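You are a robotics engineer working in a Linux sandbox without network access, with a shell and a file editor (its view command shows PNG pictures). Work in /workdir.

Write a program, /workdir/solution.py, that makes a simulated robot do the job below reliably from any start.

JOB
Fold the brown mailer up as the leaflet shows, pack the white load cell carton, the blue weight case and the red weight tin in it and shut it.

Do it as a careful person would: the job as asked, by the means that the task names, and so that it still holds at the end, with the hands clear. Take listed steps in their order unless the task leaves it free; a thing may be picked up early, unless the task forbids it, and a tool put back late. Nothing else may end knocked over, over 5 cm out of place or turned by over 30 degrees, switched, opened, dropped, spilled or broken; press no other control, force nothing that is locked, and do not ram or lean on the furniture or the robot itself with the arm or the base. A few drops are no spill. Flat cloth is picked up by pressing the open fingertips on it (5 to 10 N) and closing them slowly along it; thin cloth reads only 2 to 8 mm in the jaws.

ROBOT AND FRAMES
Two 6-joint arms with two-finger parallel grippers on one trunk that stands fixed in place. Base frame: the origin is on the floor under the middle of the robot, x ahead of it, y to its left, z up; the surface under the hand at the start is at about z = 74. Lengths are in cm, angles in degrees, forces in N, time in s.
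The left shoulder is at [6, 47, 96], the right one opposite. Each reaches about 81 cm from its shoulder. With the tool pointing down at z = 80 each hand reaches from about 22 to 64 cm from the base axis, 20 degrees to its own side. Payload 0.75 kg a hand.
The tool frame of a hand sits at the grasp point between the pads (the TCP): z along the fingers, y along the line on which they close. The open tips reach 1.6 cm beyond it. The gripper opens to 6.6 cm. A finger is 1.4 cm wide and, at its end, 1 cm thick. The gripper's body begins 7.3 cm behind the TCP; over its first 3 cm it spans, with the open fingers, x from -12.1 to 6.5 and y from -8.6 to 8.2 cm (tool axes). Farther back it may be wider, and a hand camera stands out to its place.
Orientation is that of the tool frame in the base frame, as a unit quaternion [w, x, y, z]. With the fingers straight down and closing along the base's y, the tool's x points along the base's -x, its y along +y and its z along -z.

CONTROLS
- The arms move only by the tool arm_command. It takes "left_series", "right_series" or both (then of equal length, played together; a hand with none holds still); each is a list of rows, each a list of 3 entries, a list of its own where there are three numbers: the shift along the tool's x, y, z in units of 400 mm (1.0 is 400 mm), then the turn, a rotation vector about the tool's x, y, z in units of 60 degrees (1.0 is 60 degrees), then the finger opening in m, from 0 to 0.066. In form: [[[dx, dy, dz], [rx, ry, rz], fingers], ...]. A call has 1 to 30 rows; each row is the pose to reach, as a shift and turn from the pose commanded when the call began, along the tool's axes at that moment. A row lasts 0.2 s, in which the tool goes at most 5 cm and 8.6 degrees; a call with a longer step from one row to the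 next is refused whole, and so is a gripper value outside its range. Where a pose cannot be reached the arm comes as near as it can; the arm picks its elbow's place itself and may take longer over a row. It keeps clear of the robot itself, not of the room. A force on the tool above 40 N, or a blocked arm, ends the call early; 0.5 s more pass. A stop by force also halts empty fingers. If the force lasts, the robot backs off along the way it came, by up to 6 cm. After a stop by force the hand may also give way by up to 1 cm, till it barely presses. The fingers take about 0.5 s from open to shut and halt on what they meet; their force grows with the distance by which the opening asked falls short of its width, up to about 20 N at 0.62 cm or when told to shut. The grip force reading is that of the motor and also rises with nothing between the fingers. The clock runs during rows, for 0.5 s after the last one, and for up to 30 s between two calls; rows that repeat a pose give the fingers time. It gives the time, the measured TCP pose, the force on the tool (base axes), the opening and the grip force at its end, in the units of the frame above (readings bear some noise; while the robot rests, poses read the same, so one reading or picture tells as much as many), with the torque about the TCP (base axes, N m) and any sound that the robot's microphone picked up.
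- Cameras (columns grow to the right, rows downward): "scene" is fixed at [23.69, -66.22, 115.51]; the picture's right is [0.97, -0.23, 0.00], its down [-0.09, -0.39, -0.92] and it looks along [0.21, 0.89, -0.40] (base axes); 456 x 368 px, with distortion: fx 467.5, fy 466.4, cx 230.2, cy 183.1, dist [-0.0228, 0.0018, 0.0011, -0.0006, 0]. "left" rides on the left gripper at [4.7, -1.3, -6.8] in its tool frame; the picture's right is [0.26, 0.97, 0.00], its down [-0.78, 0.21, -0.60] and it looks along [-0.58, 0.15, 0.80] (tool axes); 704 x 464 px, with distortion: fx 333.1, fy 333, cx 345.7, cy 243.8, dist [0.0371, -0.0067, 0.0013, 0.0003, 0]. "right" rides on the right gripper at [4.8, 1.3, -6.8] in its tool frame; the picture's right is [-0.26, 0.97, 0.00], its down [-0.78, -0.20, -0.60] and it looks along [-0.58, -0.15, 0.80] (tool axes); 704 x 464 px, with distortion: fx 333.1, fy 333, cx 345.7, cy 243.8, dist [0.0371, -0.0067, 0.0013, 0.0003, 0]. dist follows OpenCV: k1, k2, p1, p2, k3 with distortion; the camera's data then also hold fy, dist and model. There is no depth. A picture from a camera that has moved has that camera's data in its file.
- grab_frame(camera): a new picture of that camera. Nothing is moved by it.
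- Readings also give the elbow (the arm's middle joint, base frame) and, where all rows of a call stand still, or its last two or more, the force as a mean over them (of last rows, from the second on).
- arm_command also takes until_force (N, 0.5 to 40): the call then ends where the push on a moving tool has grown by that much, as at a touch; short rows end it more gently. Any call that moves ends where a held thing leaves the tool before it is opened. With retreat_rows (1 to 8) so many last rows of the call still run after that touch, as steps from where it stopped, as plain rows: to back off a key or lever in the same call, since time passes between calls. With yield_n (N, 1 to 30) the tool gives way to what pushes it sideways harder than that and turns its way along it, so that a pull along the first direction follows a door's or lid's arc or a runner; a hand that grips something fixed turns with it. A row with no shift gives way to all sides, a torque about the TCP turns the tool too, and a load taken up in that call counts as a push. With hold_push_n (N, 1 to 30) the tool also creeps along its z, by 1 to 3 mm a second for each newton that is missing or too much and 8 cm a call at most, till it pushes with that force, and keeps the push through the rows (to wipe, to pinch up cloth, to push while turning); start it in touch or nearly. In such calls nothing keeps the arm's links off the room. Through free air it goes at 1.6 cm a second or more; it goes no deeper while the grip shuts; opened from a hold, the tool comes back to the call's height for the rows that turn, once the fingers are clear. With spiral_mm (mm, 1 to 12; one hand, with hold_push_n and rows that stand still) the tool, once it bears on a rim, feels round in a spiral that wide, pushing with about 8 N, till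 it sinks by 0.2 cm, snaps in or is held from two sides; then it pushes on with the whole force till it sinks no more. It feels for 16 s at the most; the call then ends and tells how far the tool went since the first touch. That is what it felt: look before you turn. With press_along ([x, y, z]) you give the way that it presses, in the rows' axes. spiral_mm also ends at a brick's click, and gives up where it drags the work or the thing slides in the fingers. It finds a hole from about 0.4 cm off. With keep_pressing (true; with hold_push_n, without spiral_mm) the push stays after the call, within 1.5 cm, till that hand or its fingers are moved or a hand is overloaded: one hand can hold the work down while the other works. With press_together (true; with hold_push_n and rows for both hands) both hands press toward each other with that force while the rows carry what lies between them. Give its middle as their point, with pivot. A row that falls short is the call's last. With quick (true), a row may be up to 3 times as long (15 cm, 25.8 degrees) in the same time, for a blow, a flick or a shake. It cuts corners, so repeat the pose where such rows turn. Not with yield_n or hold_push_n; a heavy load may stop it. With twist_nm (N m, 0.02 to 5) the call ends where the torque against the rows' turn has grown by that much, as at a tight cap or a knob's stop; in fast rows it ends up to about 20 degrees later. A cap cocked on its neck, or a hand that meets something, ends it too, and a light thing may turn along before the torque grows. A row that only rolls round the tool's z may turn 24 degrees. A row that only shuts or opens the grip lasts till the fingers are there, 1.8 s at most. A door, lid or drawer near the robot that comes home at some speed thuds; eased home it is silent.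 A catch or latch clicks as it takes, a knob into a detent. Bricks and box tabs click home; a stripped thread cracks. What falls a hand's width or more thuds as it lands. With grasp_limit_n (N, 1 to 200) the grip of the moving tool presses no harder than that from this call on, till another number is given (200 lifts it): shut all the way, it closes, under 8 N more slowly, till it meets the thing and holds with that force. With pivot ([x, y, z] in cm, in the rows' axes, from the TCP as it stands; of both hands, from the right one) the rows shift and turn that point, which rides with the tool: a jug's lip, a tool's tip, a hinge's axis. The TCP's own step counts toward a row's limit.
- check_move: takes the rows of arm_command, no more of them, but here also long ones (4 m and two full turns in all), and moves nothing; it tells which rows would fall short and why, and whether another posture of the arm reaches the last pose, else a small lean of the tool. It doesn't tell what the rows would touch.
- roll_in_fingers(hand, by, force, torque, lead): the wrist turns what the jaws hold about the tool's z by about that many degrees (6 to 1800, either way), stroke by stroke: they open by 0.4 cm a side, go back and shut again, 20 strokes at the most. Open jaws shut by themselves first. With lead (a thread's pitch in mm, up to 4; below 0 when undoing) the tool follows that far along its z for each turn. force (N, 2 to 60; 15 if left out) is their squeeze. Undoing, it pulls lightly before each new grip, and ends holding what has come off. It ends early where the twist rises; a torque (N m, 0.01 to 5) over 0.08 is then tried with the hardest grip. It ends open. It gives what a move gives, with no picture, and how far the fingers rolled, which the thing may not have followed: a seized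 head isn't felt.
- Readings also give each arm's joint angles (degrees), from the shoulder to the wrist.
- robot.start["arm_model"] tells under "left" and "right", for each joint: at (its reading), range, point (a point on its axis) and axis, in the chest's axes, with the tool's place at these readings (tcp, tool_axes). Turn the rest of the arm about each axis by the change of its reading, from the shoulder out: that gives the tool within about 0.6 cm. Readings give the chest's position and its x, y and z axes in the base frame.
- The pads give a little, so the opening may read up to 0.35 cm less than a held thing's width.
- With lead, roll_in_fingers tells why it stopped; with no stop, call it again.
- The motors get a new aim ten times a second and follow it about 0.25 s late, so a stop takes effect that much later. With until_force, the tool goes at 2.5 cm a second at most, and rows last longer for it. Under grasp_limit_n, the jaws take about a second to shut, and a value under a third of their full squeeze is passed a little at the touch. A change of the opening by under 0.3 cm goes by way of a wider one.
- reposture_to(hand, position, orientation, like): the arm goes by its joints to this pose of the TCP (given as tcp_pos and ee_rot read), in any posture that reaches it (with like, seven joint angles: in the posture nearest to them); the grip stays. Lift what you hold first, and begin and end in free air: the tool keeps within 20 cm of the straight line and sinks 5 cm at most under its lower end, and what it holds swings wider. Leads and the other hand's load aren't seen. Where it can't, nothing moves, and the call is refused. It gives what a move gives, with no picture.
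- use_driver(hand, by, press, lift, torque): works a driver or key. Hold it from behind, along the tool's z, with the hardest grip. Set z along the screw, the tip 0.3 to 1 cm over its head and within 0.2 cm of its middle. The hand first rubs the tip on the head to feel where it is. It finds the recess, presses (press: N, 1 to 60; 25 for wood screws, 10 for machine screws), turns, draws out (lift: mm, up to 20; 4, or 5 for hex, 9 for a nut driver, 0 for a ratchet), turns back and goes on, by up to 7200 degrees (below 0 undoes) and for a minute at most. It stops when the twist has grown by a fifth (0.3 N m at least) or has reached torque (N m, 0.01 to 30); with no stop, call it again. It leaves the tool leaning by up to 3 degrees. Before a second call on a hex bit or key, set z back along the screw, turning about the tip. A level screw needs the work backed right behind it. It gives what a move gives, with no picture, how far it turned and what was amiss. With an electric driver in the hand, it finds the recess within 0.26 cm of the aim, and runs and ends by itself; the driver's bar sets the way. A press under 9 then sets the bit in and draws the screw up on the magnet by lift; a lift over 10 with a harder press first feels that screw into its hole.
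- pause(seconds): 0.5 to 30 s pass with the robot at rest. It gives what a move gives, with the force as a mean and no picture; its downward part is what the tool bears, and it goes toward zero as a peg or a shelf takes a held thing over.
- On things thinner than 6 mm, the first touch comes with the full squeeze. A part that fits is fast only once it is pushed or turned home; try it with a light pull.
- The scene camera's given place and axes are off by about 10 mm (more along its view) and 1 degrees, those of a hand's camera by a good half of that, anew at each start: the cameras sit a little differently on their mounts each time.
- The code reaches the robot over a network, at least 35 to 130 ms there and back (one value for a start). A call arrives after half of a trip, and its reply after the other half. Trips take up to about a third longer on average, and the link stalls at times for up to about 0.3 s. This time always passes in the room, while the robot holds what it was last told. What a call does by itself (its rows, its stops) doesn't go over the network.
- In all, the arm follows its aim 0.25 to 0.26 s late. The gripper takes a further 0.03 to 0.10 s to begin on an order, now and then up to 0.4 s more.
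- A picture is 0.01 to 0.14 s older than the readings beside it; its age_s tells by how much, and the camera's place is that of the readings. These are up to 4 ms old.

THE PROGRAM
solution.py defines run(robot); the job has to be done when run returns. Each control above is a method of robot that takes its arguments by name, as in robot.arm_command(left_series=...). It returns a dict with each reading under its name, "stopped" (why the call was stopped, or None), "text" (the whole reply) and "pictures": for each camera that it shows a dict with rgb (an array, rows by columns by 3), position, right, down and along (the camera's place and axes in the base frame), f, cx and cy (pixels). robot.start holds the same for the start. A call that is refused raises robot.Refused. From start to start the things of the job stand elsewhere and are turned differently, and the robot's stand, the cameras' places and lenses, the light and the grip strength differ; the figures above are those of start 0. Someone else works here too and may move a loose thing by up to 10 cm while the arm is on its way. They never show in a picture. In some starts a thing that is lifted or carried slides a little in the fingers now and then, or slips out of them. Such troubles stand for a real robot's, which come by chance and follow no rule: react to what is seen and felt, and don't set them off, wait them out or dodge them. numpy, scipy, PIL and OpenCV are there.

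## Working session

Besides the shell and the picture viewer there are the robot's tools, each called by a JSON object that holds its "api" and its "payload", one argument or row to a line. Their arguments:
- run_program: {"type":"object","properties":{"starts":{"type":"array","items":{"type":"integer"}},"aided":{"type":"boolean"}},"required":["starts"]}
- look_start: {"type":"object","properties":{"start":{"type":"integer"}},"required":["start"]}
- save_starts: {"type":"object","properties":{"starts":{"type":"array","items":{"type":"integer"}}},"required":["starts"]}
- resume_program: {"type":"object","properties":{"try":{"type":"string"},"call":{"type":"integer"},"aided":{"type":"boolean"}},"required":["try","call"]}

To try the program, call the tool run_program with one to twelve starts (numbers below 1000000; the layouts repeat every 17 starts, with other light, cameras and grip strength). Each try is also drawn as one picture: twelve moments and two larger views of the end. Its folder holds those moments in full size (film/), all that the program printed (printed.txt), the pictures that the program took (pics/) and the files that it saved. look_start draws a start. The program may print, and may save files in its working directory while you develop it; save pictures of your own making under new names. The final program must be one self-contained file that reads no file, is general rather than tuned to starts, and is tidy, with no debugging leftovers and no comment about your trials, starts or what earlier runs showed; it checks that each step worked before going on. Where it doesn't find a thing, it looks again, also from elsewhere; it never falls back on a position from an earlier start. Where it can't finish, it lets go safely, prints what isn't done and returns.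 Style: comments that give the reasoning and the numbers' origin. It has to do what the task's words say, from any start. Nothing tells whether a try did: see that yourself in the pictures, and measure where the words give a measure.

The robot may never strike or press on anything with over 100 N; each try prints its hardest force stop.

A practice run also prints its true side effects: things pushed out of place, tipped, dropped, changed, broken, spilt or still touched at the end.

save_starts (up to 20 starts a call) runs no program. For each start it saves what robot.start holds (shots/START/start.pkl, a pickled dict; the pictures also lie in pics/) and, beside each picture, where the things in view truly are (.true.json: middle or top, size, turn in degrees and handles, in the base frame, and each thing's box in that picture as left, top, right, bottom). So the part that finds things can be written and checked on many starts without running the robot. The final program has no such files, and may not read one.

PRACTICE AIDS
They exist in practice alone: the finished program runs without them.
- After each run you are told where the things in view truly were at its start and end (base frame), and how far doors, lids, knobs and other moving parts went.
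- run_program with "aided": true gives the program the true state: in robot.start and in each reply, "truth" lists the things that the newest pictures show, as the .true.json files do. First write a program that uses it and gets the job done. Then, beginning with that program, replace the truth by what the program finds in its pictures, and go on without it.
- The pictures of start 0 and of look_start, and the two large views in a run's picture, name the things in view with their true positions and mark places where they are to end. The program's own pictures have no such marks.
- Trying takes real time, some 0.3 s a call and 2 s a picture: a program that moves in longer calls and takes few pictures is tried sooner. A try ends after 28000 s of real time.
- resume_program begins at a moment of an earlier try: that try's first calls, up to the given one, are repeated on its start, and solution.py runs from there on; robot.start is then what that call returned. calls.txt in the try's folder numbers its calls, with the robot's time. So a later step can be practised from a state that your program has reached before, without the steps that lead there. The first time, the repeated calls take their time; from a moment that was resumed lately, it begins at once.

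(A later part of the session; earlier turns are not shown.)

```bash
cd /workdir/dev; cat core1.py geo.py exp2.py mk.sh
```

```text
import math
import numpy as np, cv2
from scipy.spatial.transform import Rotation as Rot
HANDS=('left','right')
SIDE={'left':1,'right':-1}
TIP=1.6
DOWN = np.diag([-1.,1,-1])
def V(*a): return np.array(a,float)
def unit(v): v=np.asarray(v,float); return v/np.linalg.norm(v)
def rot(v): return cv2.Rodrigues(np.asarray(v,float))[0]
def rotvec(R): return Rot.from_matrix(R).as_rotvec()
def rx(d): return rot([math.radians(d),0,0])
def ry(d): return rot([0,math.radians(d),0])
def rz(d): return rot([0,0,math.radians(d)])
def quat_to_R(q): return Rot.from_quat([q[1], q[2], q[3], q[0]]).as_matrix()
def pose(p,R):
    T=np.eye(4);T[:3,:3]=R;T[:3,3]=p;return T
def inv(T): return pose(-T[:3,:3].T@T[:3,3],T[:3,:3].T)
def apply(T,P): return np.asarray(P,float)@T[:3,:3].T+T[:3,3]
def shift(x,y,z): return pose([x,y,z],np.eye(3))
def blend(A,B,s): return pose(A[:3,3]+(B[:3,3]-A[:3,3])*s,A[:3,:3]@rot(rotvec(A[:3,:3].T@B[:3,:3])*s))
def gap(A,B): return np.linalg.norm(A[:3,3]-B[:3,3]),math.degrees(np.linalg.norm(rotvec(A[:3,:3].T@B[:3,:3])))
def tool(yaw=0,lean=0,towards=0):
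    """fingers down turned by yaw, then the hand leans by lean so that its body goes towards azimuth"""
    a=math.radians(towards)
    return rot(V(-math.sin(a),math.cos(a),0)*math.radians(lean))@rz(yaw)@DOWN
L1,L2,L3=30.58,30.0,19.97+TIP
def chain(h,T):
    """T: tip pose. returns joint angles, points, axes or None"""
    S=V(6,47*SIDE[h],96); z=T[:3,2]; W=T[:3,3]-L3*z; d=W-S
    r=math.hypot(d[0],d[1]); D=np.linalg.norm(d)
    out=V(d[0],d[1],0)/r; up=V(0,0,1); lat=np.cross(up,out)
    c=min(1,(L1*L1+D*D-L2*L2)/(2*L1*D))
    el=math.atan2(d[2],r)+math.acos(c)
    E=S+L1*(out*math.cos(el)+up*math.sin(el)); f=unit(W-E)
    pit=np.cross(f,z); bend=math.degrees(math.atan2(np.linalg.norm(pit),f@z)); pit=unit(pit)
    roll=math.degrees(math.atan2(np.cross(lat,pit)@f,lat@pit))
    y=T[:3,1]
    spin=math.degrees(math.atan2(np.cross(pit,y)@z,pit@y))
    q=V(math.degrees(math.atan2(d[1],d[0])),78.7-math.degrees(el),11.3+math.degrees(el-math.asin(f[2])),roll,bend,spin)
    return q,np.array([S,S,E,W,W,W]),np.array([up,lat,lat,f,pit,z]),D
def forward(h,q):
    az,el=math.radians(q[0]),math.radians(78.7-q[1]); fe=el+math.radians(11.3-q[2]); out=V(math.cos(az),math.sin(az),0); up=V(0,0,1)
    f=out*math.cos(fe)+up*math.sin(fe); W=V(6,47*SIDE[h],96)+L1*(out*math.cos(el)+up*math.sin(el))+L2*f
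    pit=rot(f*math.radians(q[3]))@np.cross(up,out); z=rot(pit*math.radians(q[4]))@f; y=rot(z*math.radians(q[5]))@pit
    return pose(W+L3*z,np.c_[np.cross(y,z),y,z])
def wrist_way(h,A,B,n=None):
    "poses from A to B: straight for the tip, by the joints for the turn"
    qa,qb=chain(h,A)[0],chain(h,B)[0]; n=n or int(max(abs(qb-qa))/12)+1
    return [pose(A[:3,3]+(B[:3,3]-A[:3,3])*s,forward(h,qa+(qb-qa)*s)[:3,:3]) for s in np.linspace(0,1,n+1)[1:-1]]+[B]
def margin(h,T):
    q,_,_,D=chain(h,T)
    return min(70-q[1],126-q[4],175-abs(q[5]),175-abs(q[3]),q[4]-8,(60.4-D)*10)

def twist(x): return pose(x[3:],rot(x[:3]))
def bend(h,T,dq):
    q,P,A,_=chain(h,T); D=np.eye(4)
    for j in range(6):
        R=rot(A[j]*math.radians(dq[j])); D=D@pose(P[j]-R@P[j],R)
    return D@T
def jac(h,T):
    q,P,A,_=chain(h,T); return np.r_[np.cross(A,T[:3,3]-P).T,A.T]
def joint_diff(h,A,B):
    J=jac(h,A); W=np.diag([1,1,1,20,20,20.]); J=W@J
    e=W@np.r_[B[:3,3]-A[:3,3],rotvec(B[:3,:3]@A[:3,:3].T)]
    return np.degrees(np.linalg.solve(J.T@J+np.eye(6)*0.3,J.T@e))
STIFF=V(43,265,227,10,37,10)
class Arm:
    def __init__(s,h):
        s.h=h; s.off=np.zeros(6); s.base=np.eye(4); s.way=np.zeros(6)
        s.play=V(0.08,0.8,0.3,0.18,0.2,0.18); s.bias=V(0,0.6,-0.2,0,0.2,0)
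    def true(s,T): return s.base@bend(s.h,T,s.off)
    def motor(s,T): return bend(s.h,inv(s.base)@T,-s.off)
    def lag(s): return s.bias-s.play*s.way
class Bot:
    def __init__(s, robot):
        s.r=robot; s.last=robot.start; s.arm={h:Arm(h) for h in HANDS}
        s.cmd={h:s.read(h) for h in HANDS}
        s.grip={h:min(6.6,s.last[h+'_gripper_width']) for h in HANDS}
        s.aim={h:s.read(h) for h in HANDS}
    def read(s,h):
        return pose(s.last[h+'_tcp_pos'],quat_to_R(s.last[h+'_ee_rot']))@shift(0,0,TIP)
    def tip(s,h): return s.arm[h].true(s.read(h))
    def play(s,series,learn=True,**kw):
        n=max(len(v) for v in series.values())
        for i in range(0,n,30):
            args={};cmds={}
            for h,v in series.items():
                a=s.arm[h]; B=inv(s.cmd[h]@shift(0,0,-TIP)); rows=[]; cmds[h]=[s.cmd[h]]
                for k in range(i,min(n,i+30)):
                    T,g,F=v[min(k,len(v)-1)]
                    a.way=np.clip(a.way+joint_diff(h,s.aim[h],T)/0.1,-1,1); s.aim[h]=T
                    X=a.motor(T); dq=-a.lag()
                    if F is not None: dq=dq+np.degrees((jac(h,X)[:len(F)].T@F)/100/STIFF)
                    X=bend(h,X,dq)
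                    d,t=gap(cmds[h][-1]@shift(0,0,-TIP),X@shift(0,0,-TIP)); X=blend(cmds[h][-1],X,min(1,4.8/max(d,1e-6),8.4/max(t,1e-6)))
                    cmds[h].append(X); D=B@X@shift(0,0,-TIP); s.grip[h]=g
                    rows.append([(D[:3,3]/40).tolist(),(np.degrees(rotvec(D[:3,:3]))/60).tolist(),float(np.clip(g/100,0,0.066))])
                args[h+'_series']=rows
            s.last=s.r.arm_command(**args,**kw)
            for h in series: s.cmd[h]=cmds[h][-1]
            extra=[l for l in s.last['text'].split('\n') if not l.startswith(('left_','right_','chest','time','left joints','right joints','stops so far')) and "as much as was asked" not in l]
            if extra: print('   !!',[e[:170] for e in extra])
            if s.last['stopped'] or any('out of reach' in l for l in extra):
                for h in series: s.cmd[h]=s.read(h); s.aim[h]=s.tip(h)
                return False
        if learn:
            for h in series:
                a=s.arm[h]; e=joint_diff(h,s.cmd[h],s.read(h))
                a.bias+=0.6*(e-a.lag())
        return True
    def path(s,h,Ts,g=None,step=3.0,hold=0,F=None):
        g=s.grip[h] if g is None else g; A=s.aim[h]; rows=[]
        for B in Ts:
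            d,a=gap(A,B); n=max(1,int(math.ceil(max(d/step,a/min(6.5,step*5)))))
            rows+=[(blend(A,B,k/n),g,F) for k in range(1,n+1)]; A=B
        return rows+[rows[-1]]*hold
    def move(s,h,*Ts,g=None,step=3.0,hold=0,F=None,**kw):
        return s.play({h:s.path(h,Ts,g,step,hold,F)},**kw)
CARD=0.3
def _both(half): return half+[(x,-y) for x,y in half[::-1]]
def _panels():
    ear=[(5.9,8.5),(5.9,13.2),(6.3,13.65),(9.6,13.65),(11.0,11.05),(11.15,8.5)]
    P={'base':(None,(0,0),(1,0),_both([(-5.65,8.82),(5.65,8.82)])),
       'front':('base',(-5.65,0),(-1,0),_both([(-5.65,8.5),(-11.35,8.5),(-11.35,1.05),(-10.6,0.75)])),
       'back':('base',(5.65,0),(1,0),_both([(5.65,8.5),(11.42,8.5)])),
       'lid':('back',(11.42,0),(1,0),_both([(11.42,7.7),(22.35,7.7)])),
       'tuck':('lid',(22.35,0),(1,0),_both([(22.35,7.25),(25.3,7.25),(26.2,7.07),(26.93,6.58),(27.42,5.85),(27.6,4.95)]))}
    for n,s in (('L',1),('R',-1)):
        side={'fear':('front',8.5,[(-x,y) for x,y in ear]),'bear':('back',8.5,ear),
              'outer':('base',8.82,[(-5.78,8.82),(-5.78,14.65),(5.78,14.65),(5.78,8.82)]),
              'top':(n+'outer',14.65,[(-5.35,14.65),(-5.35,15.3),(5.35,15.3),(5.35,14.65)]),
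              'inner':(n+'top',15.3,[(-5.35,15.3),(-5.05,20.78),(5.05,20.78),(5.35,15.3)]),
              'wing':('lid',7.7,[(11.7,7.7),(11.75,8.35),(12.1,9.1),(12.7,10.05),(14.2,11.3),(16.25,12.55),(20,12.55),(21.75,7.7)])}
        for k,(par,y,poly) in side.items(): P[n+k]=(par,(0,s*y),(0,s),[(a,s*b) for a,b in poly])
    return {k:(par,V(*h,CARD/2),np.cross(V(*n,0),V(0,0,1)),np.array(poly,float)) for k,(par,h,n,poly) in P.items()}
PANELS=_panels()
def frames(ang):
    F={}
    for k,(par,h,axis,_) in PANELS.items():
        R=rot(axis*math.radians(ang.get(k,0))); F[k]=(F[par] if par else np.eye(4))@pose(h-R@h,R)
    return F
def spot(ang,k,x,y,z=CARD/2): return apply(frames(ang)[k],V(x,y,z))
import pickle,base64
np.set_printoptions(suppress=True,linewidth=170,precision=2)
CAL={'left':([0.48,-0.1,-0.64-0.25,-1.23,2.44,-0.71],[-0.21,0.14,-0.29,0.53,-0.11,-0.08-0.2]),'right':([0.54,0.63,-0.71-0.12,-1.22,-1.33,1.99],[0.46,-0.11,-0.46,-0.54,0.17,0.27])}
NAMES={'front wall':'front','back wall':'back','lid':'lid','tuck flap':'tuck'}
for _n,_s in(('L','left'),('R','right')):
    NAMES.update({_s+' '+a:_n+b for a,b in(('front ear','fear'),('back ear','bear'),('outer wall','outer'),('wall top','top'),('inner wall','inner'),('lid wing','wing'))})
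def nat(lean,towards,spin=0): return tool(towards+180+spin,lean,towards)
class Count:
    def __init__(s,r,n): s.r=r; s.n=n; s.start=r.start
    def __getattr__(s,k):
        def f(**kw): s.n+=1; return getattr(s.r,k)(**kw)
        return f
class Exp(Bot):
    def __init__(s,robot):
        st=pickle.loads(base64.b64decode(STATE)) if STATE else {}
        super().__init__(Count(robot,st.pop('n',0))); s.M=np.eye(4); s.tilt=0; s.ang={}; s.things={}; s.log=[]; s.held=None
        for h in HANDS:
            dq,bb=CAL[h]; s.arm[h].off=V(*dq); s.arm[h].base=shift(35,0,74)@twist(np.r_[np.radians(bb[:3]),bb[3:]])@shift(-35,0,-74); s.aim[h]=s.tip(h)
        for h,d in st.pop('arms',{}).items(): s.arm[h].__dict__.update(d)
        s.upd(robot.start); s.M0=s.M.copy(); s.__dict__.update(st)
    def ckpt(s,name):
        s.upd(s.last)
        pickle.dump(dict(n=s.r.n,cmd=s.cmd,aim=s.aim,grip=s.grip,M0=s.M0,ang=s.ang,things=s.things,held=s.held,arms={h:s.arm[h].__dict__ for h in HANDS}),open(f'ck_{name}.pkl','wb')); print('CKPT',name,s.r.n)
    def upd(s,r):
        for t in r.get('truth') or []:
            s.things[t['name']]=t
            if t['name']=='brown mailer': s.M=pose([*t['centre'][:2],74],rz(t['yaw']+90)); s.tilt=t['tilt']
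            elif 'now' in t and t['name'][13:] in NAMES: s.ang[NAMES[t['name'][13:]]]=t['now']
        s.seen={NAMES.get(t['name'][13:]) for t in r.get('truth') or []}
    def sync(s): s.upd(s.last); s.M0=s.M.copy()
    def at(s,h): return inv(s.M0)@s.tip(h)
    def say(s,label,h,keys=None):
        r=s.last; s.upd(r); D=inv(s.M0)@s.M
        print(f"{r['time_s']:4.0f} {label:7s}",h[0],s.at(h)[:3,3].round(1),'e',(s.M0[:3,:3].T@(s.tip(h)-s.aim[h])[:3,3]).round(1),'F',np.round(r[h+'_force']).astype(int),'g',round(r[h+'_gripper_width'],1),'M',D[:2,3].round(1),round(math.degrees(math.atan2(D[1,0],D[0,0]))),s.tilt,' '.join(f"{k}{'=' if k in s.seen else '~'}{v:.0f}" for k,v in s.ang.items() if (abs(v)>1 if keys is None else k in keys.split())))
    def shot(s,c):
        r=s.r.grab_frame(camera=c); s.log.append((c,r['pictures'][c],{k:v for k,v in s.last.items() if k!='pictures'},r.get('truth')))
        s.last['truth']=r.get('truth'); s.upd(r)
    def wait(s,t):
        while t>0: s.last=s.r.pause(seconds=min(30,t)); t-=30
    def W(s,h,p,R):
        T=s.M0@pose(p,R); X=s.arm[h].motor(T)
        if margin(h,X)<0: print('   margin',h,p,chain(h,X)[0],chain(h,X)[3])
        return T
    def go(s,h,p,R,**kw): return s.move(h,s.W(h,p,R),**kw)
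    def via(s,h,pts,**kw): return s.move(h,*[s.W(h,p,R) for p,R in pts],**kw)
    def settle(s,h,tol=0.12):
        for _ in range(3):
            if gap(s.tip(h),s.aim[h])[0]<tol: break
            s.move(h,s.aim[h],hold=1)
    def hold(s,h,p,R,f=12,g=0,z=0.3,via=None):
        low=min((R@V(x,y,0))[2] for x in(-.7,.7) for y in(-.9-g/2,.9+g/2))
        s.fly(h,s.W(h,[*p,z-low+5],R),g=g,z=84,via=via); s.go(h,[*p,z-low+0.8],R,hold=1)
        s.go(h,[*p,z-low],R,step=0.3,hold=2,F=V(0,0,-f),learn=False); s.say('hold',h,''); s.held=(h,s.aim[h],f,s.tip(h)[:3,3])
    def fly(s,h,B,via=None,z=90,g=None):
        "rise, turn by the joints (over via, in M), come down to B"
        A=s.aim[h]; A=shift(0,0,max(0,z-A[2,3]))@A; B1=shift(0,0,max(0,z-B[2,3]))@B; W=wrist_way(h,A,B1,12)
        if via is not None:
            m=apply(s.M0,V(*via,0))[:2]-(A[:2,3]+B1[:2,3])/2; W=[shift(*(m*math.sin(math.pi*(i+1)/12)),0)@T for i,T in enumerate(W)]
        s.move(h,A,*W,B,g=g)
    def both(s,h,rows):
        ser={h:rows}
        if s.held:
            o,T,f,p=s.held; ser[o]=[(T,s.grip[o],V(0,0,-f)-(0 if F is None else F[:3]*V(1,1,0))) for _,_,F in rows]
        ok=s.play(ser,learn=False)
        if s.held:
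            q=s.tip(o)[:3,3]; s.M0=shift(*((q-p)*V(1,1,0)))@s.M0; s.held=(o,T,f,q)
        return ok
    def up(s,h,d=6,**kw):
        if s.held and s.held[0]==h: s.held=None
        s.move(h,shift(0,0,d)@s.aim[h],step=1.5,**kw)
    def save(s): pickle.dump(s.log,open('log.pkl','wb'))
#!/bin/bash
# usage: mk.sh [ckpt.pkl] < script
cd /workdir
{ cat dev/core1.py dev/geo.py; if [ -n "$1" ]; then echo "STATE='$(base64 -w0 $1)'"; else echo "STATE=''"; fi; cat dev/exp2.py; [ -f dev/steps.py ] && cat dev/steps.py; cat; } > solution.py
python -c "import ast;ast.parse(open('solution.py').read())"
[ -n "$1" ] && python -c "import pickle,numpy;print('resume at',pickle.load(open('$1','rb'))['n'])"
true
```

```bash
cd /workdir/dev; cat steps.py; cat clr.py
```

```text
def swing(b,h,Tof,H,axis,Pof,angles,width,g=None,K=None,set0=0,fmax=14,every=3,extra=None,press=0):
    "Tof(a): tip pose, Pof(a): contact point, both in M; hinge point H, axis"
    g=b.grip[h] if g is None else g; Rm=b.M0[:3,:3]; more=0; a0=angles[0]
    def row(a):
        T=b.M0@Tof(a); P=Pof(a); t=np.cross(axis,P-H); r=np.linalg.norm(t); t=Rm@t/r; P=apply(b.M0,P)
        el=np.clip(a-set0,0,10.5+0.445*(a-10.5)); f=np.clip(0.025*width*el/r+more,-2,fmax); F=t*f+(Rm@extra(a) if extra else 0)
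        return T,g,np.r_[F,np.cross(P-T[:3,3],F)],P,t,r,f
    for i,a1 in enumerate(angles[1:]):
        n=max(2,int(abs(a1-a0)/4+.99),int(gap(Tof(a0),Tof(a1))[0]/0.8+.99))
        b.both(h,[row(a)[:3] for a in np.linspace(a0,a1,n+1)[1:]]); a0=a1
        T,_,_,P,t,r,f=row(a1); lag=(P-apply(b.tip(h)@inv(T),P))@t; more+=1.5*lag
        if K and (i%every==every-1 or i==len(angles)-2): b.say(f'{a1:.0f} f{f:.1f} lag{lag:.1f}',h,K)

Z=V(0,0,1)
def cs(a): return math.cos(math.radians(a)),math.sin(math.radians(a))
def catch(b,h,T0,n,pre,K):
    "bring the fingertip against the edge at table level; n outward (world)"
    out=lambda u,z: shift(*(n*u+Z*z))@T0; dep=lambda: (T0[:3,3]-b.tip(h)[:3,3])@n
    b.move(h,out(0.7,4),g=0); b.move(h,out(0.7,0.7),hold=1)
    b.move(h,out(0.7,0),step=0.3,hold=1,learn=False,F=V(0,0,-2)); z0=b.tip(h)[2,3]-T0[2,3]; d0=dep(); log=[d0]
    for f in (pre,pre+1.5,pre+3,pre+4.5):
        b.move(h,out(-0.1,z0),step=0.4,hold=2,learn=False,F=-f*n-2*Z); d=dep(); log.append(d)
        if d>0.1 or (d>-0.3 and d-d0<0.08): break
        d0=d
    print('   catch z0 %.2f z %.2f'%(z0,b.tip(h)[2,3]-T0[2,3]),np.round(log,2))
    b.play({h:[(out(-0.1,z0+0.12*s),0,-(f+(pre-f)*s)*n-2*(1-s)*Z) for s in np.linspace(0,1,10)]},learn=False); b.say('caught',h,K)
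def flap(b,h,hinge,az,r,width,yaw,K,to=150,pre=3.0,leans=([15,60,150],[0,25,35]),thick=0.9):
    n=V(*cs(az),0); H=V(*hinge,CARD/2); axis=np.cross(n,Z); Rm=b.M0[:3,:3]
    def geo(a):
        c,s=cs(a); u=n*c+Z*s; m=n*s-Z*c; l=np.interp(a,*leans); d=np.interp(a,[0,30,45,65,85],[0,.1,.3,.9,1.3]); c,s=cs(l); w=n*s+Z*c; o=n*c-Z*s
        P=H+m*CARD/2+u*(r if a+l<90 else r-d); C=P-w*d if a+l<90 else P
        return pose(C+o*thick,tool(yaw,l,az)),P,u
    catch(b,h,b.M0@geo(0)[0],Rm@n,pre,K)
    swing(b,h,lambda a:geo(a)[0],H,axis,lambda a:geo(a)[1],[1.5]+list(range(10,to,10))+[to,to],width,K=K,every=2,extra=lambda a:-geo(a)[2]*np.interp(a,[45,70],[pre,0]))
    return geo

def ear(b,h,name,R,K,to=148,rho=3.7,z=1.6):
    wall='front' if name[1]=='f' else 'back'; F=frames({wall:b.ang[wall]})[wall]; _,H,axis,_=PANELS[name]; sx=-1 if wall=='front' else 1; sy=1 if name[0]=='L' else -1
    H=apply(F,H+V(sx*(5.65+z),0,0)); axis=F[:3,:3]@axis; u0=V(0,sy,0); low=min((R@V(x,y,0))[2] for x in(-.7,.7) for y in(-.9,.9))
    P=lambda a: H+rot(axis*math.radians(a))@u0*rho
    def T(a):
        m=-np.cross(axis,P(a)-H)/rho; t=max(-(R@V(x*w,y*v,-d))@m for d,w,v in((0,.7,.9),(2,1.3,1)) for x in(-1,1) for y in(-1,1))
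        return pose(P(a)+m*(t+CARD/2),R)
    a0=b.ang.get(name,0); A=b.M0@T(a0-15); b.fly(h,shift(0,5*sy,3)@A,g=0,z=84,via=(0,22*sy)); b.move(h,A,step=1.5)
    swing(b,h,T,H,axis,P,[a0-15]+list(range(15,to,20))+[to,to],5.3,K=K,every=3)
    b.wait(20); b.say('held',h,K); b.both(h,[(b.M0@T(a),0,None) for a in range(to-6,75,-6)]); b.move(h,shift(0,2*sy,8)@b.aim[h],step=1.5); b.say('free',h,K)

GW=pose([18,9.6,.15],rz(-10)@tool(0,90,90))
def back_wall(b):
    h='left'; K='lid back'
    A=np.array([(0,0,48),(20,0,35),(40,0,20),(60,0,10),(100,-5,0),(115,-17,0),(130,-40,0),(155,-88,0)])
    ang=lambda a:dict(back=a,lid=np.interp(a,A[:,0],A[:,1]),Lwing=np.interp(a,A[:,0],A[:,2]))
    Tof=lambda a: frames(ang(a))['Lwing']@GW; Pof=lambda a: spot(ang(a),'back',11.42,5)
    swing(b,h,Tof,V(5.65,0,.15),V(0,-1,0),Pof,list(range(0,151,10))+[155,155],17,K=K,every=4)
    b.wait(20); b.say('held',h,K); L=frames(dict(back=86,lid=-48,Lwing=8))['Lwing']@GW
    b.move(h,*[b.M0@frames(dict(back=155-69*s,lid=-88+40*s,Lwing=8*s))['Lwing']@GW for s in(.25,.5,.75,1)],step=0.7); b.up('right',5)
    b.move(h,pose([42.3,8,74],np.eye(3))@L,step=0.7,hold=1)
    b.move(h,b.aim[h],g=3,hold=3); b.move(h,b.aim[h]@shift(0,0,-6),step=1); b.shot('scene'); b.sync(); print(b.M0[:2,3]); b.say('free',h,K)
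def front_wall(b):
    h='left'; K='front'
    b.hold('right',(2,-10),tool(68,33,-78),f=16); b.sync()
    b.fly(h,b.W(h,(-13,-3,8),tool(-90)),via=(-8,18),z=86,g=0)
    geo=flap(b,h,(-5.65,-6),180,5.7,17,-90,K,to=148)
    b.wait(20); b.say('held',h,K)
    b.both(h,[(b.M0@geo(a)[0],0,None) for a in range(140,70,-5)]); b.move(h,shift(-1,0,6)@b.aim[h]); b.shot('scene'); b.sync(); b.say('free',h,K)
def ears(b,n):
    h,o=('left','right') if n=='L' else ('right','left'); s=SIDE[h]
    b.up(h,5); b.fly(h,b.W(h,(-6,s*20,12),tool(-170*s,30,90*s)),z=86)
    b.up(o,6); b.hold(o,(-.8,-4.5) if s>0 else (-.5,3),tool(170,18,-95) if s>0 else tool(-150,22,92),f=16); b.sync()
    ear(b,h,n+'fear',tool(-185,30,80) if s>0 else tool(170,30,-78),n+'fear front'); b.sync()
    ear(b,h,n+'bear',tool(-170,38,115) if s>0 else tool(140,33,-115),n+'bear back'); b.sync()

def moment(a): return 25*min(1,a/12)*(1+a/300)
def side(b,n,lean0=0,yaw=0,X=0,start=0,end=270):
    h='left' if n=='L' else 'right'; s=SIDE[h]; az=90*s; Rm=b.M0[:3,:3]; K=' '.join(n+k for k in('outer','top','inner')); k=0.3
    TT=[0,50,141,270]
    def geo(t):
        a1=np.interp(t,TT,[0,0,91,91]); a2=(t-a1)*np.interp(t,[200,270],[.53,.5]); a3=t-a1-a2
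        e=lambda a:V(0,s*cs(a)[0],cs(a)[1]); O=V(X,8.82*s,.15); H=O+5.83*e(a1)+.65*e(a1+a2); u=e(t); m=e(t-90)
        l=np.interp(t,[8,35,70,120,170,250,270],[0,40,40,20,lean0,lean0,0]); R=tool(yaw,l,az); w=e(90-l); o=e(-l)
        d=np.interp(t,[0,20,30,50,215,270],[0,.1,.3,2.8,2.8,1.0]); edge=t+l<90
        P=H+m*.15+u*(5.48 if edge else 5.48-d); C=P-w*d if edge else P
        C=C+o*np.interp(t+l,[160,200],[.9,0])
        g=np.interp(t,[105,165],[0,5.0])
        if t>165: g=np.clip((8.97+np.interp(t,[180,215],[.6,0])-s*C[1]),0,5.0)
        r=(P-H)@u; N=k*moment(a3)/r; arm=P-O; cr=lambda F:s*(arm[1]*F[2]-arm[2]*F[1])
        fr=np.clip((k*moment(a1)*1.2-cr(-m*N))/max(cr(u),1),0,N)*(60<t<200)
        F=-m*N+u*fr-u*np.interp(t,[35,55],[3,0]) if t<215 else -Z*N*abs(m[2])
        return b.M0@pose(C+o*g/2,R),g,Rm@F,apply(b.M0,P),(a1,a2,a3)
    if not start: b.fly(h,shift(0,s*1,5)@geo(0)[0],z=86,g=0); catch(b,h,geo(0)[0],Rm@V(0,s,0),3,K)
    more=np.zeros(3); t0=start or 1.5
    for i,t1 in enumerate(list(range(start+10,end+1,10))):
        rows=[]
        for t in np.linspace(t0,t1,6 if t1<55 else 4)[1:]:
            T,g,F,P,a=geo(t); F=F+more; rows.append((T,g,np.r_[F,np.cross(P-T[:3,3],F)]))
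        b.both(h,rows); t0=t1; err=(T-b.tip(h))[:3,3]; more=np.clip(more+1.0*err*V(1,t1>55,0),-3,3)
        if t1 in(30,50,70,100,140,180,220,250): b.shot('scene') if i==2 else 0; b.say(f'{t1} {np.round(a).astype(int)} {more[1]:.1f}',h,K)
    return T

def latch(b,n,lean0=0):
    h='left' if n=='L' else 'right'; s=SIDE[h]; K=' '.join(n+k for k in('outer','top','inner')); R=tool(0,0,0)
    for g,z in ((2.0,1.3),(1.5,1.0),(1.0,.9),(.7,.9),(1.1,.9),(2.4,1.2)):
        T=b.M0@pose([0,s*(8.97-g/2 if 1<g<2.2 else 8.5),z],R)
        for _ in range(2):
            if b.both(h,[(T,g,V(0,0,-3))]*4): break
        b.say(f'{g} {b.last[h+"_gripper_force"]}',h,K)
    b.up(h,7); R=tool(0,lean0,90*s)
    b.go(h,(0,8.4*s,8),R,g=0,hold=2); b.go(h,(0,8.4*s,6.6),R,step=.5,hold=1)
    for f in (10,18): b.go(h,(0,8.4*s,6.1),R,F=V(0,0,-f),hold=4,learn=False); b.say(f'{f}',h,K)
    b.up(h,3)
def pinch(b,h,f=8):
    s=SIDE[h]; R=tool(0,0,0); b.go(h,(0,8.5*s,8.5),R,g=3,hold=1); b.go(h,(0,8.5*s,2.5),R,step=1.2,hold=1); b.go(h,(0,8.5*s,2.5),R,g=0,hold=3)
    b.held=(h,b.aim[h],f,b.tip(h)[:3,3]); b.say('pinch',h,'')

ITEMS={'W':('white load cell carton',8.8,3.4),'B':('blue weight case',5.6,4.4),'R':('red weight tin',4.4,4.4)}
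def grip_pose(p,yaw,lean,tilt=0,z=0.25):
    R=rz(yaw)@rx(tilt)@tool(0,lean,180); low=min((R@V(x,y,0))[2] for x in(-.7,.7) for y in(-.9,.9))
    return pose(V(*p[:2],74+.85)+R[:,2]*(0.85-z+low)/-R[2,2],R)
def pick(b,h,k,across_long=False):
    name,L,Wd=ITEMS[k]; t=b.things[name]; p=V(*t['centre']); best=None
    for yaw in (range(-180,180,15) if k=='R' else [t['yaw']+(90 if across_long else 0)+d for d in(0,180)]):
        for lean in (15,22,30,38):
            T=grip_pose(p,yaw,lean); m=min(margin(h,T),margin(h,shift(0,0,8)@T),12)-lean/5-abs(chain(h,T)[0][5])/100
            if best is None or m>best[0]: best=(m,T,yaw,lean)
    m,T,yaw,lean=best; print('pick',k,round(m),yaw,lean)
    b.fly(h,shift(0,0,5)@T,g=6.6,z=84); b.move(h,shift(0,0,2.2)@T,hold=1); b.move(h,T,step=1,hold=1); b.move(h,T,g=0,hold=3); b.say('grip',h,'')
    b.up(h,3); return lean
def put(b,h,k,p,yaw,lean,w,floor=0,z=83):
    T=shift(0,0,floor)@grip_pose(p,yaw,lean); b.fly(h,shift(0,0,7.5 if floor else 3)@T,z=z); b.move(h,b.aim[h],hold=1)
    b.move(h,shift(0,0,.6)@T,step=1.2,hold=1); b.move(h,T,step=.3,hold=1,learn=False); b.say('down',h,'')
    b.move(h,T,g=w+.6,hold=3,learn=False); b.up(h,8 if floor else 4)
def drag(b,h,p,yaw=0):
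    G=inv(b.M0)@b.aim[h]; b.move(h,pose([*p,74],rz(yaw))@G,step=1,hold=1); b.move(h,b.aim[h],g=2.5,hold=2); b.up(h,8); b.shot('scene'); b.sync(); print('box',b.M0[:2,3],b.things['brown mailer']['yaw']+90)
exec(open('/workdir/dev/core1.py').read()); exec(open('/workdir/dev/geo.py').read())
np.set_printoptions(suppress=True,linewidth=170,precision=1)
from scipy.spatial import cKDTree
def nat(lean,towards,spin=0): return tool(towards+180+spin,lean,towards)
def boxpts(x0,x1,y0,y1,d0,d1,sp=1.5):
    g=[np.linspace(a,b,int(abs(b-a)/sp)+2) for a,b in((x0,x1),(y0,y1),(-d0,-d1))]
    G=np.stack(np.meshgrid(*g,indexing='ij'),-1); m=np.ones(G.shape[:3],bool); m[1:-1,1:-1,1:-1]=False
    return G[m]
_c={}
PARTS=['tip','finger','rail','d405','cam','wrist']
def gripper(g):
    g=round(g,1)
    if g in _c: return _c[g]
    parts={}; f=[]
    for d in np.arange(0,8.6,1):
        o=max(0.9,np.interp(d,[0,2,4,6,8.5],[.1,1,1.9,2.5,2.7])); w=np.interp(d,[0,.5,7,8.5],[.7,.7,2.8,2.3])
        f+=[(x,s*(g/2+y),-d) for s in(1,-1) for y in(0,o) for x in(-w,0,w)]
    f=np.array(f); parts['tip']=f[f[:,2]>-1.2]; parts['finger']=f[f[:,2]<=-1.2]
    parts['rail']=boxpts(-2.8,2.8,-7.8,7.8,8.6,12)
    parts['d405']=np.r_[boxpts(-11.5,-7,-2.3,2.3,10.5,15.3),boxpts(-7,-3,-1.5,1.5,12,14.5)]
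    parts['cam']=np.r_[boxpts(4.6,6.6,-2.3,2.3,8.6,11),boxpts(3,4.6,-1.5,1.5,9.5,10.4)]
    parts['wrist']=boxpts(-3.5,3.5,-3.5,3.5,12,25,2.5)
    P=np.concatenate([parts[k] for k in PARTS]); lab=np.concatenate([[i]*len(parts[k]) for i,k in enumerate(PARTS)])
    _c[g]=P,lab,cKDTree(P); return _c[g]
def polydist(P,poly):
    a=poly[None];b=np.roll(poly,-1,0)[None];p=P[:,None,:2];e=b-a
    t=np.clip(((p-a)*e).sum(-1)/(e*e).sum(-1),0,1); d=np.linalg.norm(p-a-t[...,None]*e,axis=-1).min(1)
    cr=((a[...,1]>p[...,1])!=(b[...,1]>p[...,1]))&(p[...,0]<a[...,0]+(p[...,1]-a[...,1])*e[...,0]/(e[...,1]+1e-12))
    d[cr.sum(1)%2==1]=0
    return np.hypot(d,P[:,2]-CARD/2)-CARD/2
MW=pose([41,7,74],np.eye(3)); _F={}
def clear(h,T,g,ang,other=None,M=MW,skip=(),top=3,txt=True):
    """T in M frame; skip: panels that tip+finger may touch, or '*panel' for any part. hand/stand values have the robot's margin taken off"""
    key=tuple(sorted(ang.items()))
    if key not in _F: _F[key]={k:inv(v) for k,v in frames(ang).items()}
    F=_F[key]; P0,lab,_=gripper(g); P=apply(T,P0); Pw=apply(M,P); out=[]; body=lab>1
    def add(d,m,name):
        if len(d): i=int(np.argmin(d)); out.append((d[i],PARTS[lab[m][i]],name))
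    add(P[body,2],body,'table'); Q=Pw[body]
    add(np.hypot(np.maximum(Q[:,0]-18,0),np.maximum(Q[:,2]-83,0))-1.5,body,'stand')
    add(np.minimum(*[np.linalg.norm(np.maximum(Q-V(*c),0),axis=1) for c in((31.5,-16,79.2),(36.5,-20,79.2))]),body,'kit')
    add(np.where(Q[:,2]<100,65+(Q[:,2]-74)*0.25-Q[:,0],9),body,'leaflet')
    for k,(_,_,_,poly) in PANELS.items():
        if '*'+k in skip or (F[k][2,2]>0.999 and abs(F[k][2,3])<.1): continue
        Q=apply(F[k],P); m=(abs(Q[:,2])<4)&(Q[:,:2]>poly.min(0)-4).all(1)&(Q[:,:2]<poly.max(0)+4).all(1)
        if k in skip: m&=body
        if m.any(): add(polydist(Q[m],poly),m,k)
    if other is not None:
        To,go=other; m=lab>=0; add(gripper(go)[2].query(apply(inv(To),P),distance_upper_bound=8)[0]-1.5,m,'hand')
    out.sort(); mg=margin(h,M@T)
    if not txt: return out,mg
    return f"reach {mg:3.0f} q {chain(h,M@T)[0].round()} "+' '.join(f'{a}/{b} {d:.1f}' for d,a,b in out[:top])
def score(*a,**k):
    out,m=clear(*a,**k,txt=False); return min(out[0][0],m/6)
def climb(f,lo,hi,n=500,seed=0,x0=None):
    rng=np.random.default_rng(seed); lo=np.array(lo,float); hi=np.array(hi,float)
    X=[lo+(hi-lo)*rng.random(len(lo)) for _ in range(n//3)]+([np.array(x0,float)] if x0 is not None else []); S=[f(x) for x in X]; i=int(np.argmax(S)); x,s=X[i],S[i]
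    for k in range(n-n//3):
        y=np.clip(x+(hi-lo)*rng.normal(size=len(lo))*0.12*(1-k/n)*(rng.random(len(lo))<.6),lo,hi); t=f(y)
        if t>s: x,s=y,t
    return x,s
```

```bash
cd /workdir; ls runs/038_start4 runs/038_start4/film runs/038_start4/pics | head -70; head -40 runs/038_start4/printed.txt | cut -c1-220
```

```text
runs/038_start4:
calls.txt
ck_packed.pkl
ck_parked.pkl
film
film.png
pics
printed.txt
solution.py

runs/038_start4/film:
00_500s.png
01_526s.png
02_554s.png
03_569s.png
04_579s.png
05_611s.png
06_611s.png
07_635s.png
08_656s.png
09_680s.png
10_702s.png
11_702s.png

runs/038_start4/pics:
337_scene.json
337_scene.png
342_scene.json
342_scene.png
373_scene.json
373_scene.png
385_right.json
385_right.png
386_scene.json
386_scene.png
398_right.json
398_right.png
399_scene.json
399_scene.png
411_right.json
411_right.png
412_scene.json
412_scene.png
box [35.   9.2] 0.0
pick W 5 340.0 22
 587 grip    r [ 18.4 -18.5   0.4] e [ 0.1  0.1 -0.1] F [-3 -3  1] g 3.3 M [-0.3  0.2] -1 0 
 595 down    r [  9.2 -30.2   0.6] e [ 0.1 -0.   0.1] F [-4 -3  2] g 3.3 M [-0.4  0.2] -2 0 
pick B -32 97.0 38
   !! ['right hand out of reach, approached as far as the arm can: row 20 (row 20: joint 2 at its end (1 is at the shoulder); short by 0.6 cm and 3.0 degrees)']
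   !! ['right hand out of reach, approached as far as the arm can: row 1 (row 1: joint 2 at its end (1 is at the shoulder); short by 1.3 cm and 2.0 degrees)']
   !! ['right hand out of reach, approached as far as the arm can: row 1 (row 1: joint 2 at its end (1 is at the shoulder); short by 0.7 cm and 1.0 degrees)']
   !! ['right hand out of reach, approached as far as the arm can: row 1 (row 1: joint 2 at its end (1 is at the shoulder); short by 2.8 cm and 5.0 degrees)']
 607 grip    r [ 24.  -19.4   7.5] e [0. 0. 0.] F [-8 -3  1] g 0.0 M [-0.4  0.2] -2 0 
 615 down    r [ 25.2 -33.1   0.9] e [ 0.2 -0.   0.2] F [-4 -1  3] g 0.0 M [-0.4  0.2] -2 0 
 629 pinch   r [ 0.2 -8.3  2.6] e [0.2 0.2 0.1] F [5 7 8] g 0.9 M [-0.6  0.1] 0 0 
box [34.1 -0.1] 1.0
CKPT parked 318
pick B 0 367.0 38
 643 grip    r [27.9 -9.   1. ] e [0.3 0.1 0.3] F [-1 -1  1] g 5.5 M [ 2.3 -0.1] 2 49 
   !! ['stopped in row 3 (right hand): the force on the tool passed its limit at 40 N (the readings are from after the stop); the commanded pose is now the measured one']
 652 down    r [ 3.4 -1.5  3.9] e [0. 0. 0.] F [-2 -2  6] g 5.5 M [0.1 1.3] 0 0 
B [ 2.8 -2.9  1.1] 94.0 0 [33.6  0.2]
pick R 9 30 15
 664 grip    r [ 21.5 -16.3   0.3] e [ 0.   0.1 -0.1] F [-2 -2  3] g 4.2 M [ 0.1 -0.1] -1 4 
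   !! ['stopped in row 2 (right hand): the arm was blocked (hand on something outside); the commanded pose is now the measured one']
   !! ['stopped in row 8 (right hand): the arm was blocked (hand on something outside); the commanded pose is now the measured one']
   !! ['stopped in row 20 (right hand): the arm was blocked (hand on something outside); the commanded pose is now the measured one']
 676 down    r [ 5.4 -4.8  5. ] e [0. 0. 0.] F [4 6 0] g 4.2 M [-10.5   8.6] 0 0 
   !! ['stopped in row 5 (right hand): the arm was blocked (hand on something outside); the commanded pose is now the measured one']
R [ 15.3 -15.    0.8] -112.0 0 [23.2 10.1]
pick W 8 360.0 15
 687 grip    r [ 20.7 -31.2   0.4] e [-0.1  0.1 -0.1] F [-4 -1  5] g 3.3 M [0.1 0.4] 1 0 
   !! ['right hand out of reach, approached as far as the arm can: row 25 (row 25: joint 2 at its end (1 is at the shoulder); short by 0.4 cm and 0.0 degrees)']
   !! ['right hand out of reach, approached as far as the arm can: row 2 (row 2: joint 2 at its end (1 is at the shoulder); short by 1.1 cm and 0.0 degrees)']
   !! ['right hand out of reach, approached as far as the arm can: row 7 (row 7: joint 2 at its end (1 is at the shoulder); short by 0.5 cm and 0.0 degrees)']
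 698 down    r [2.3 1.4 6.4] e [0. 0. 0.] F [ -2 -10  11] g 3.3 M [0.8 8.3] 5 0 
   !! ['right hand out of reach, approached as far as the arm can: row 1 (row 1: joint 2 at its end (1 is at the shoulder); short by 1.3 cm and 1.0 degrees)']
   !! ['right hand out of reach, approached as far as the arm can: row 5 (row 5: joint 2 at its end (1 is at the shoulder); short by 1.1 cm and 1.0 degrees)']
W [ 0.61 -6.78  3.6 ] -175.0 79 [24.  18.4]
CKPT packed 357
```

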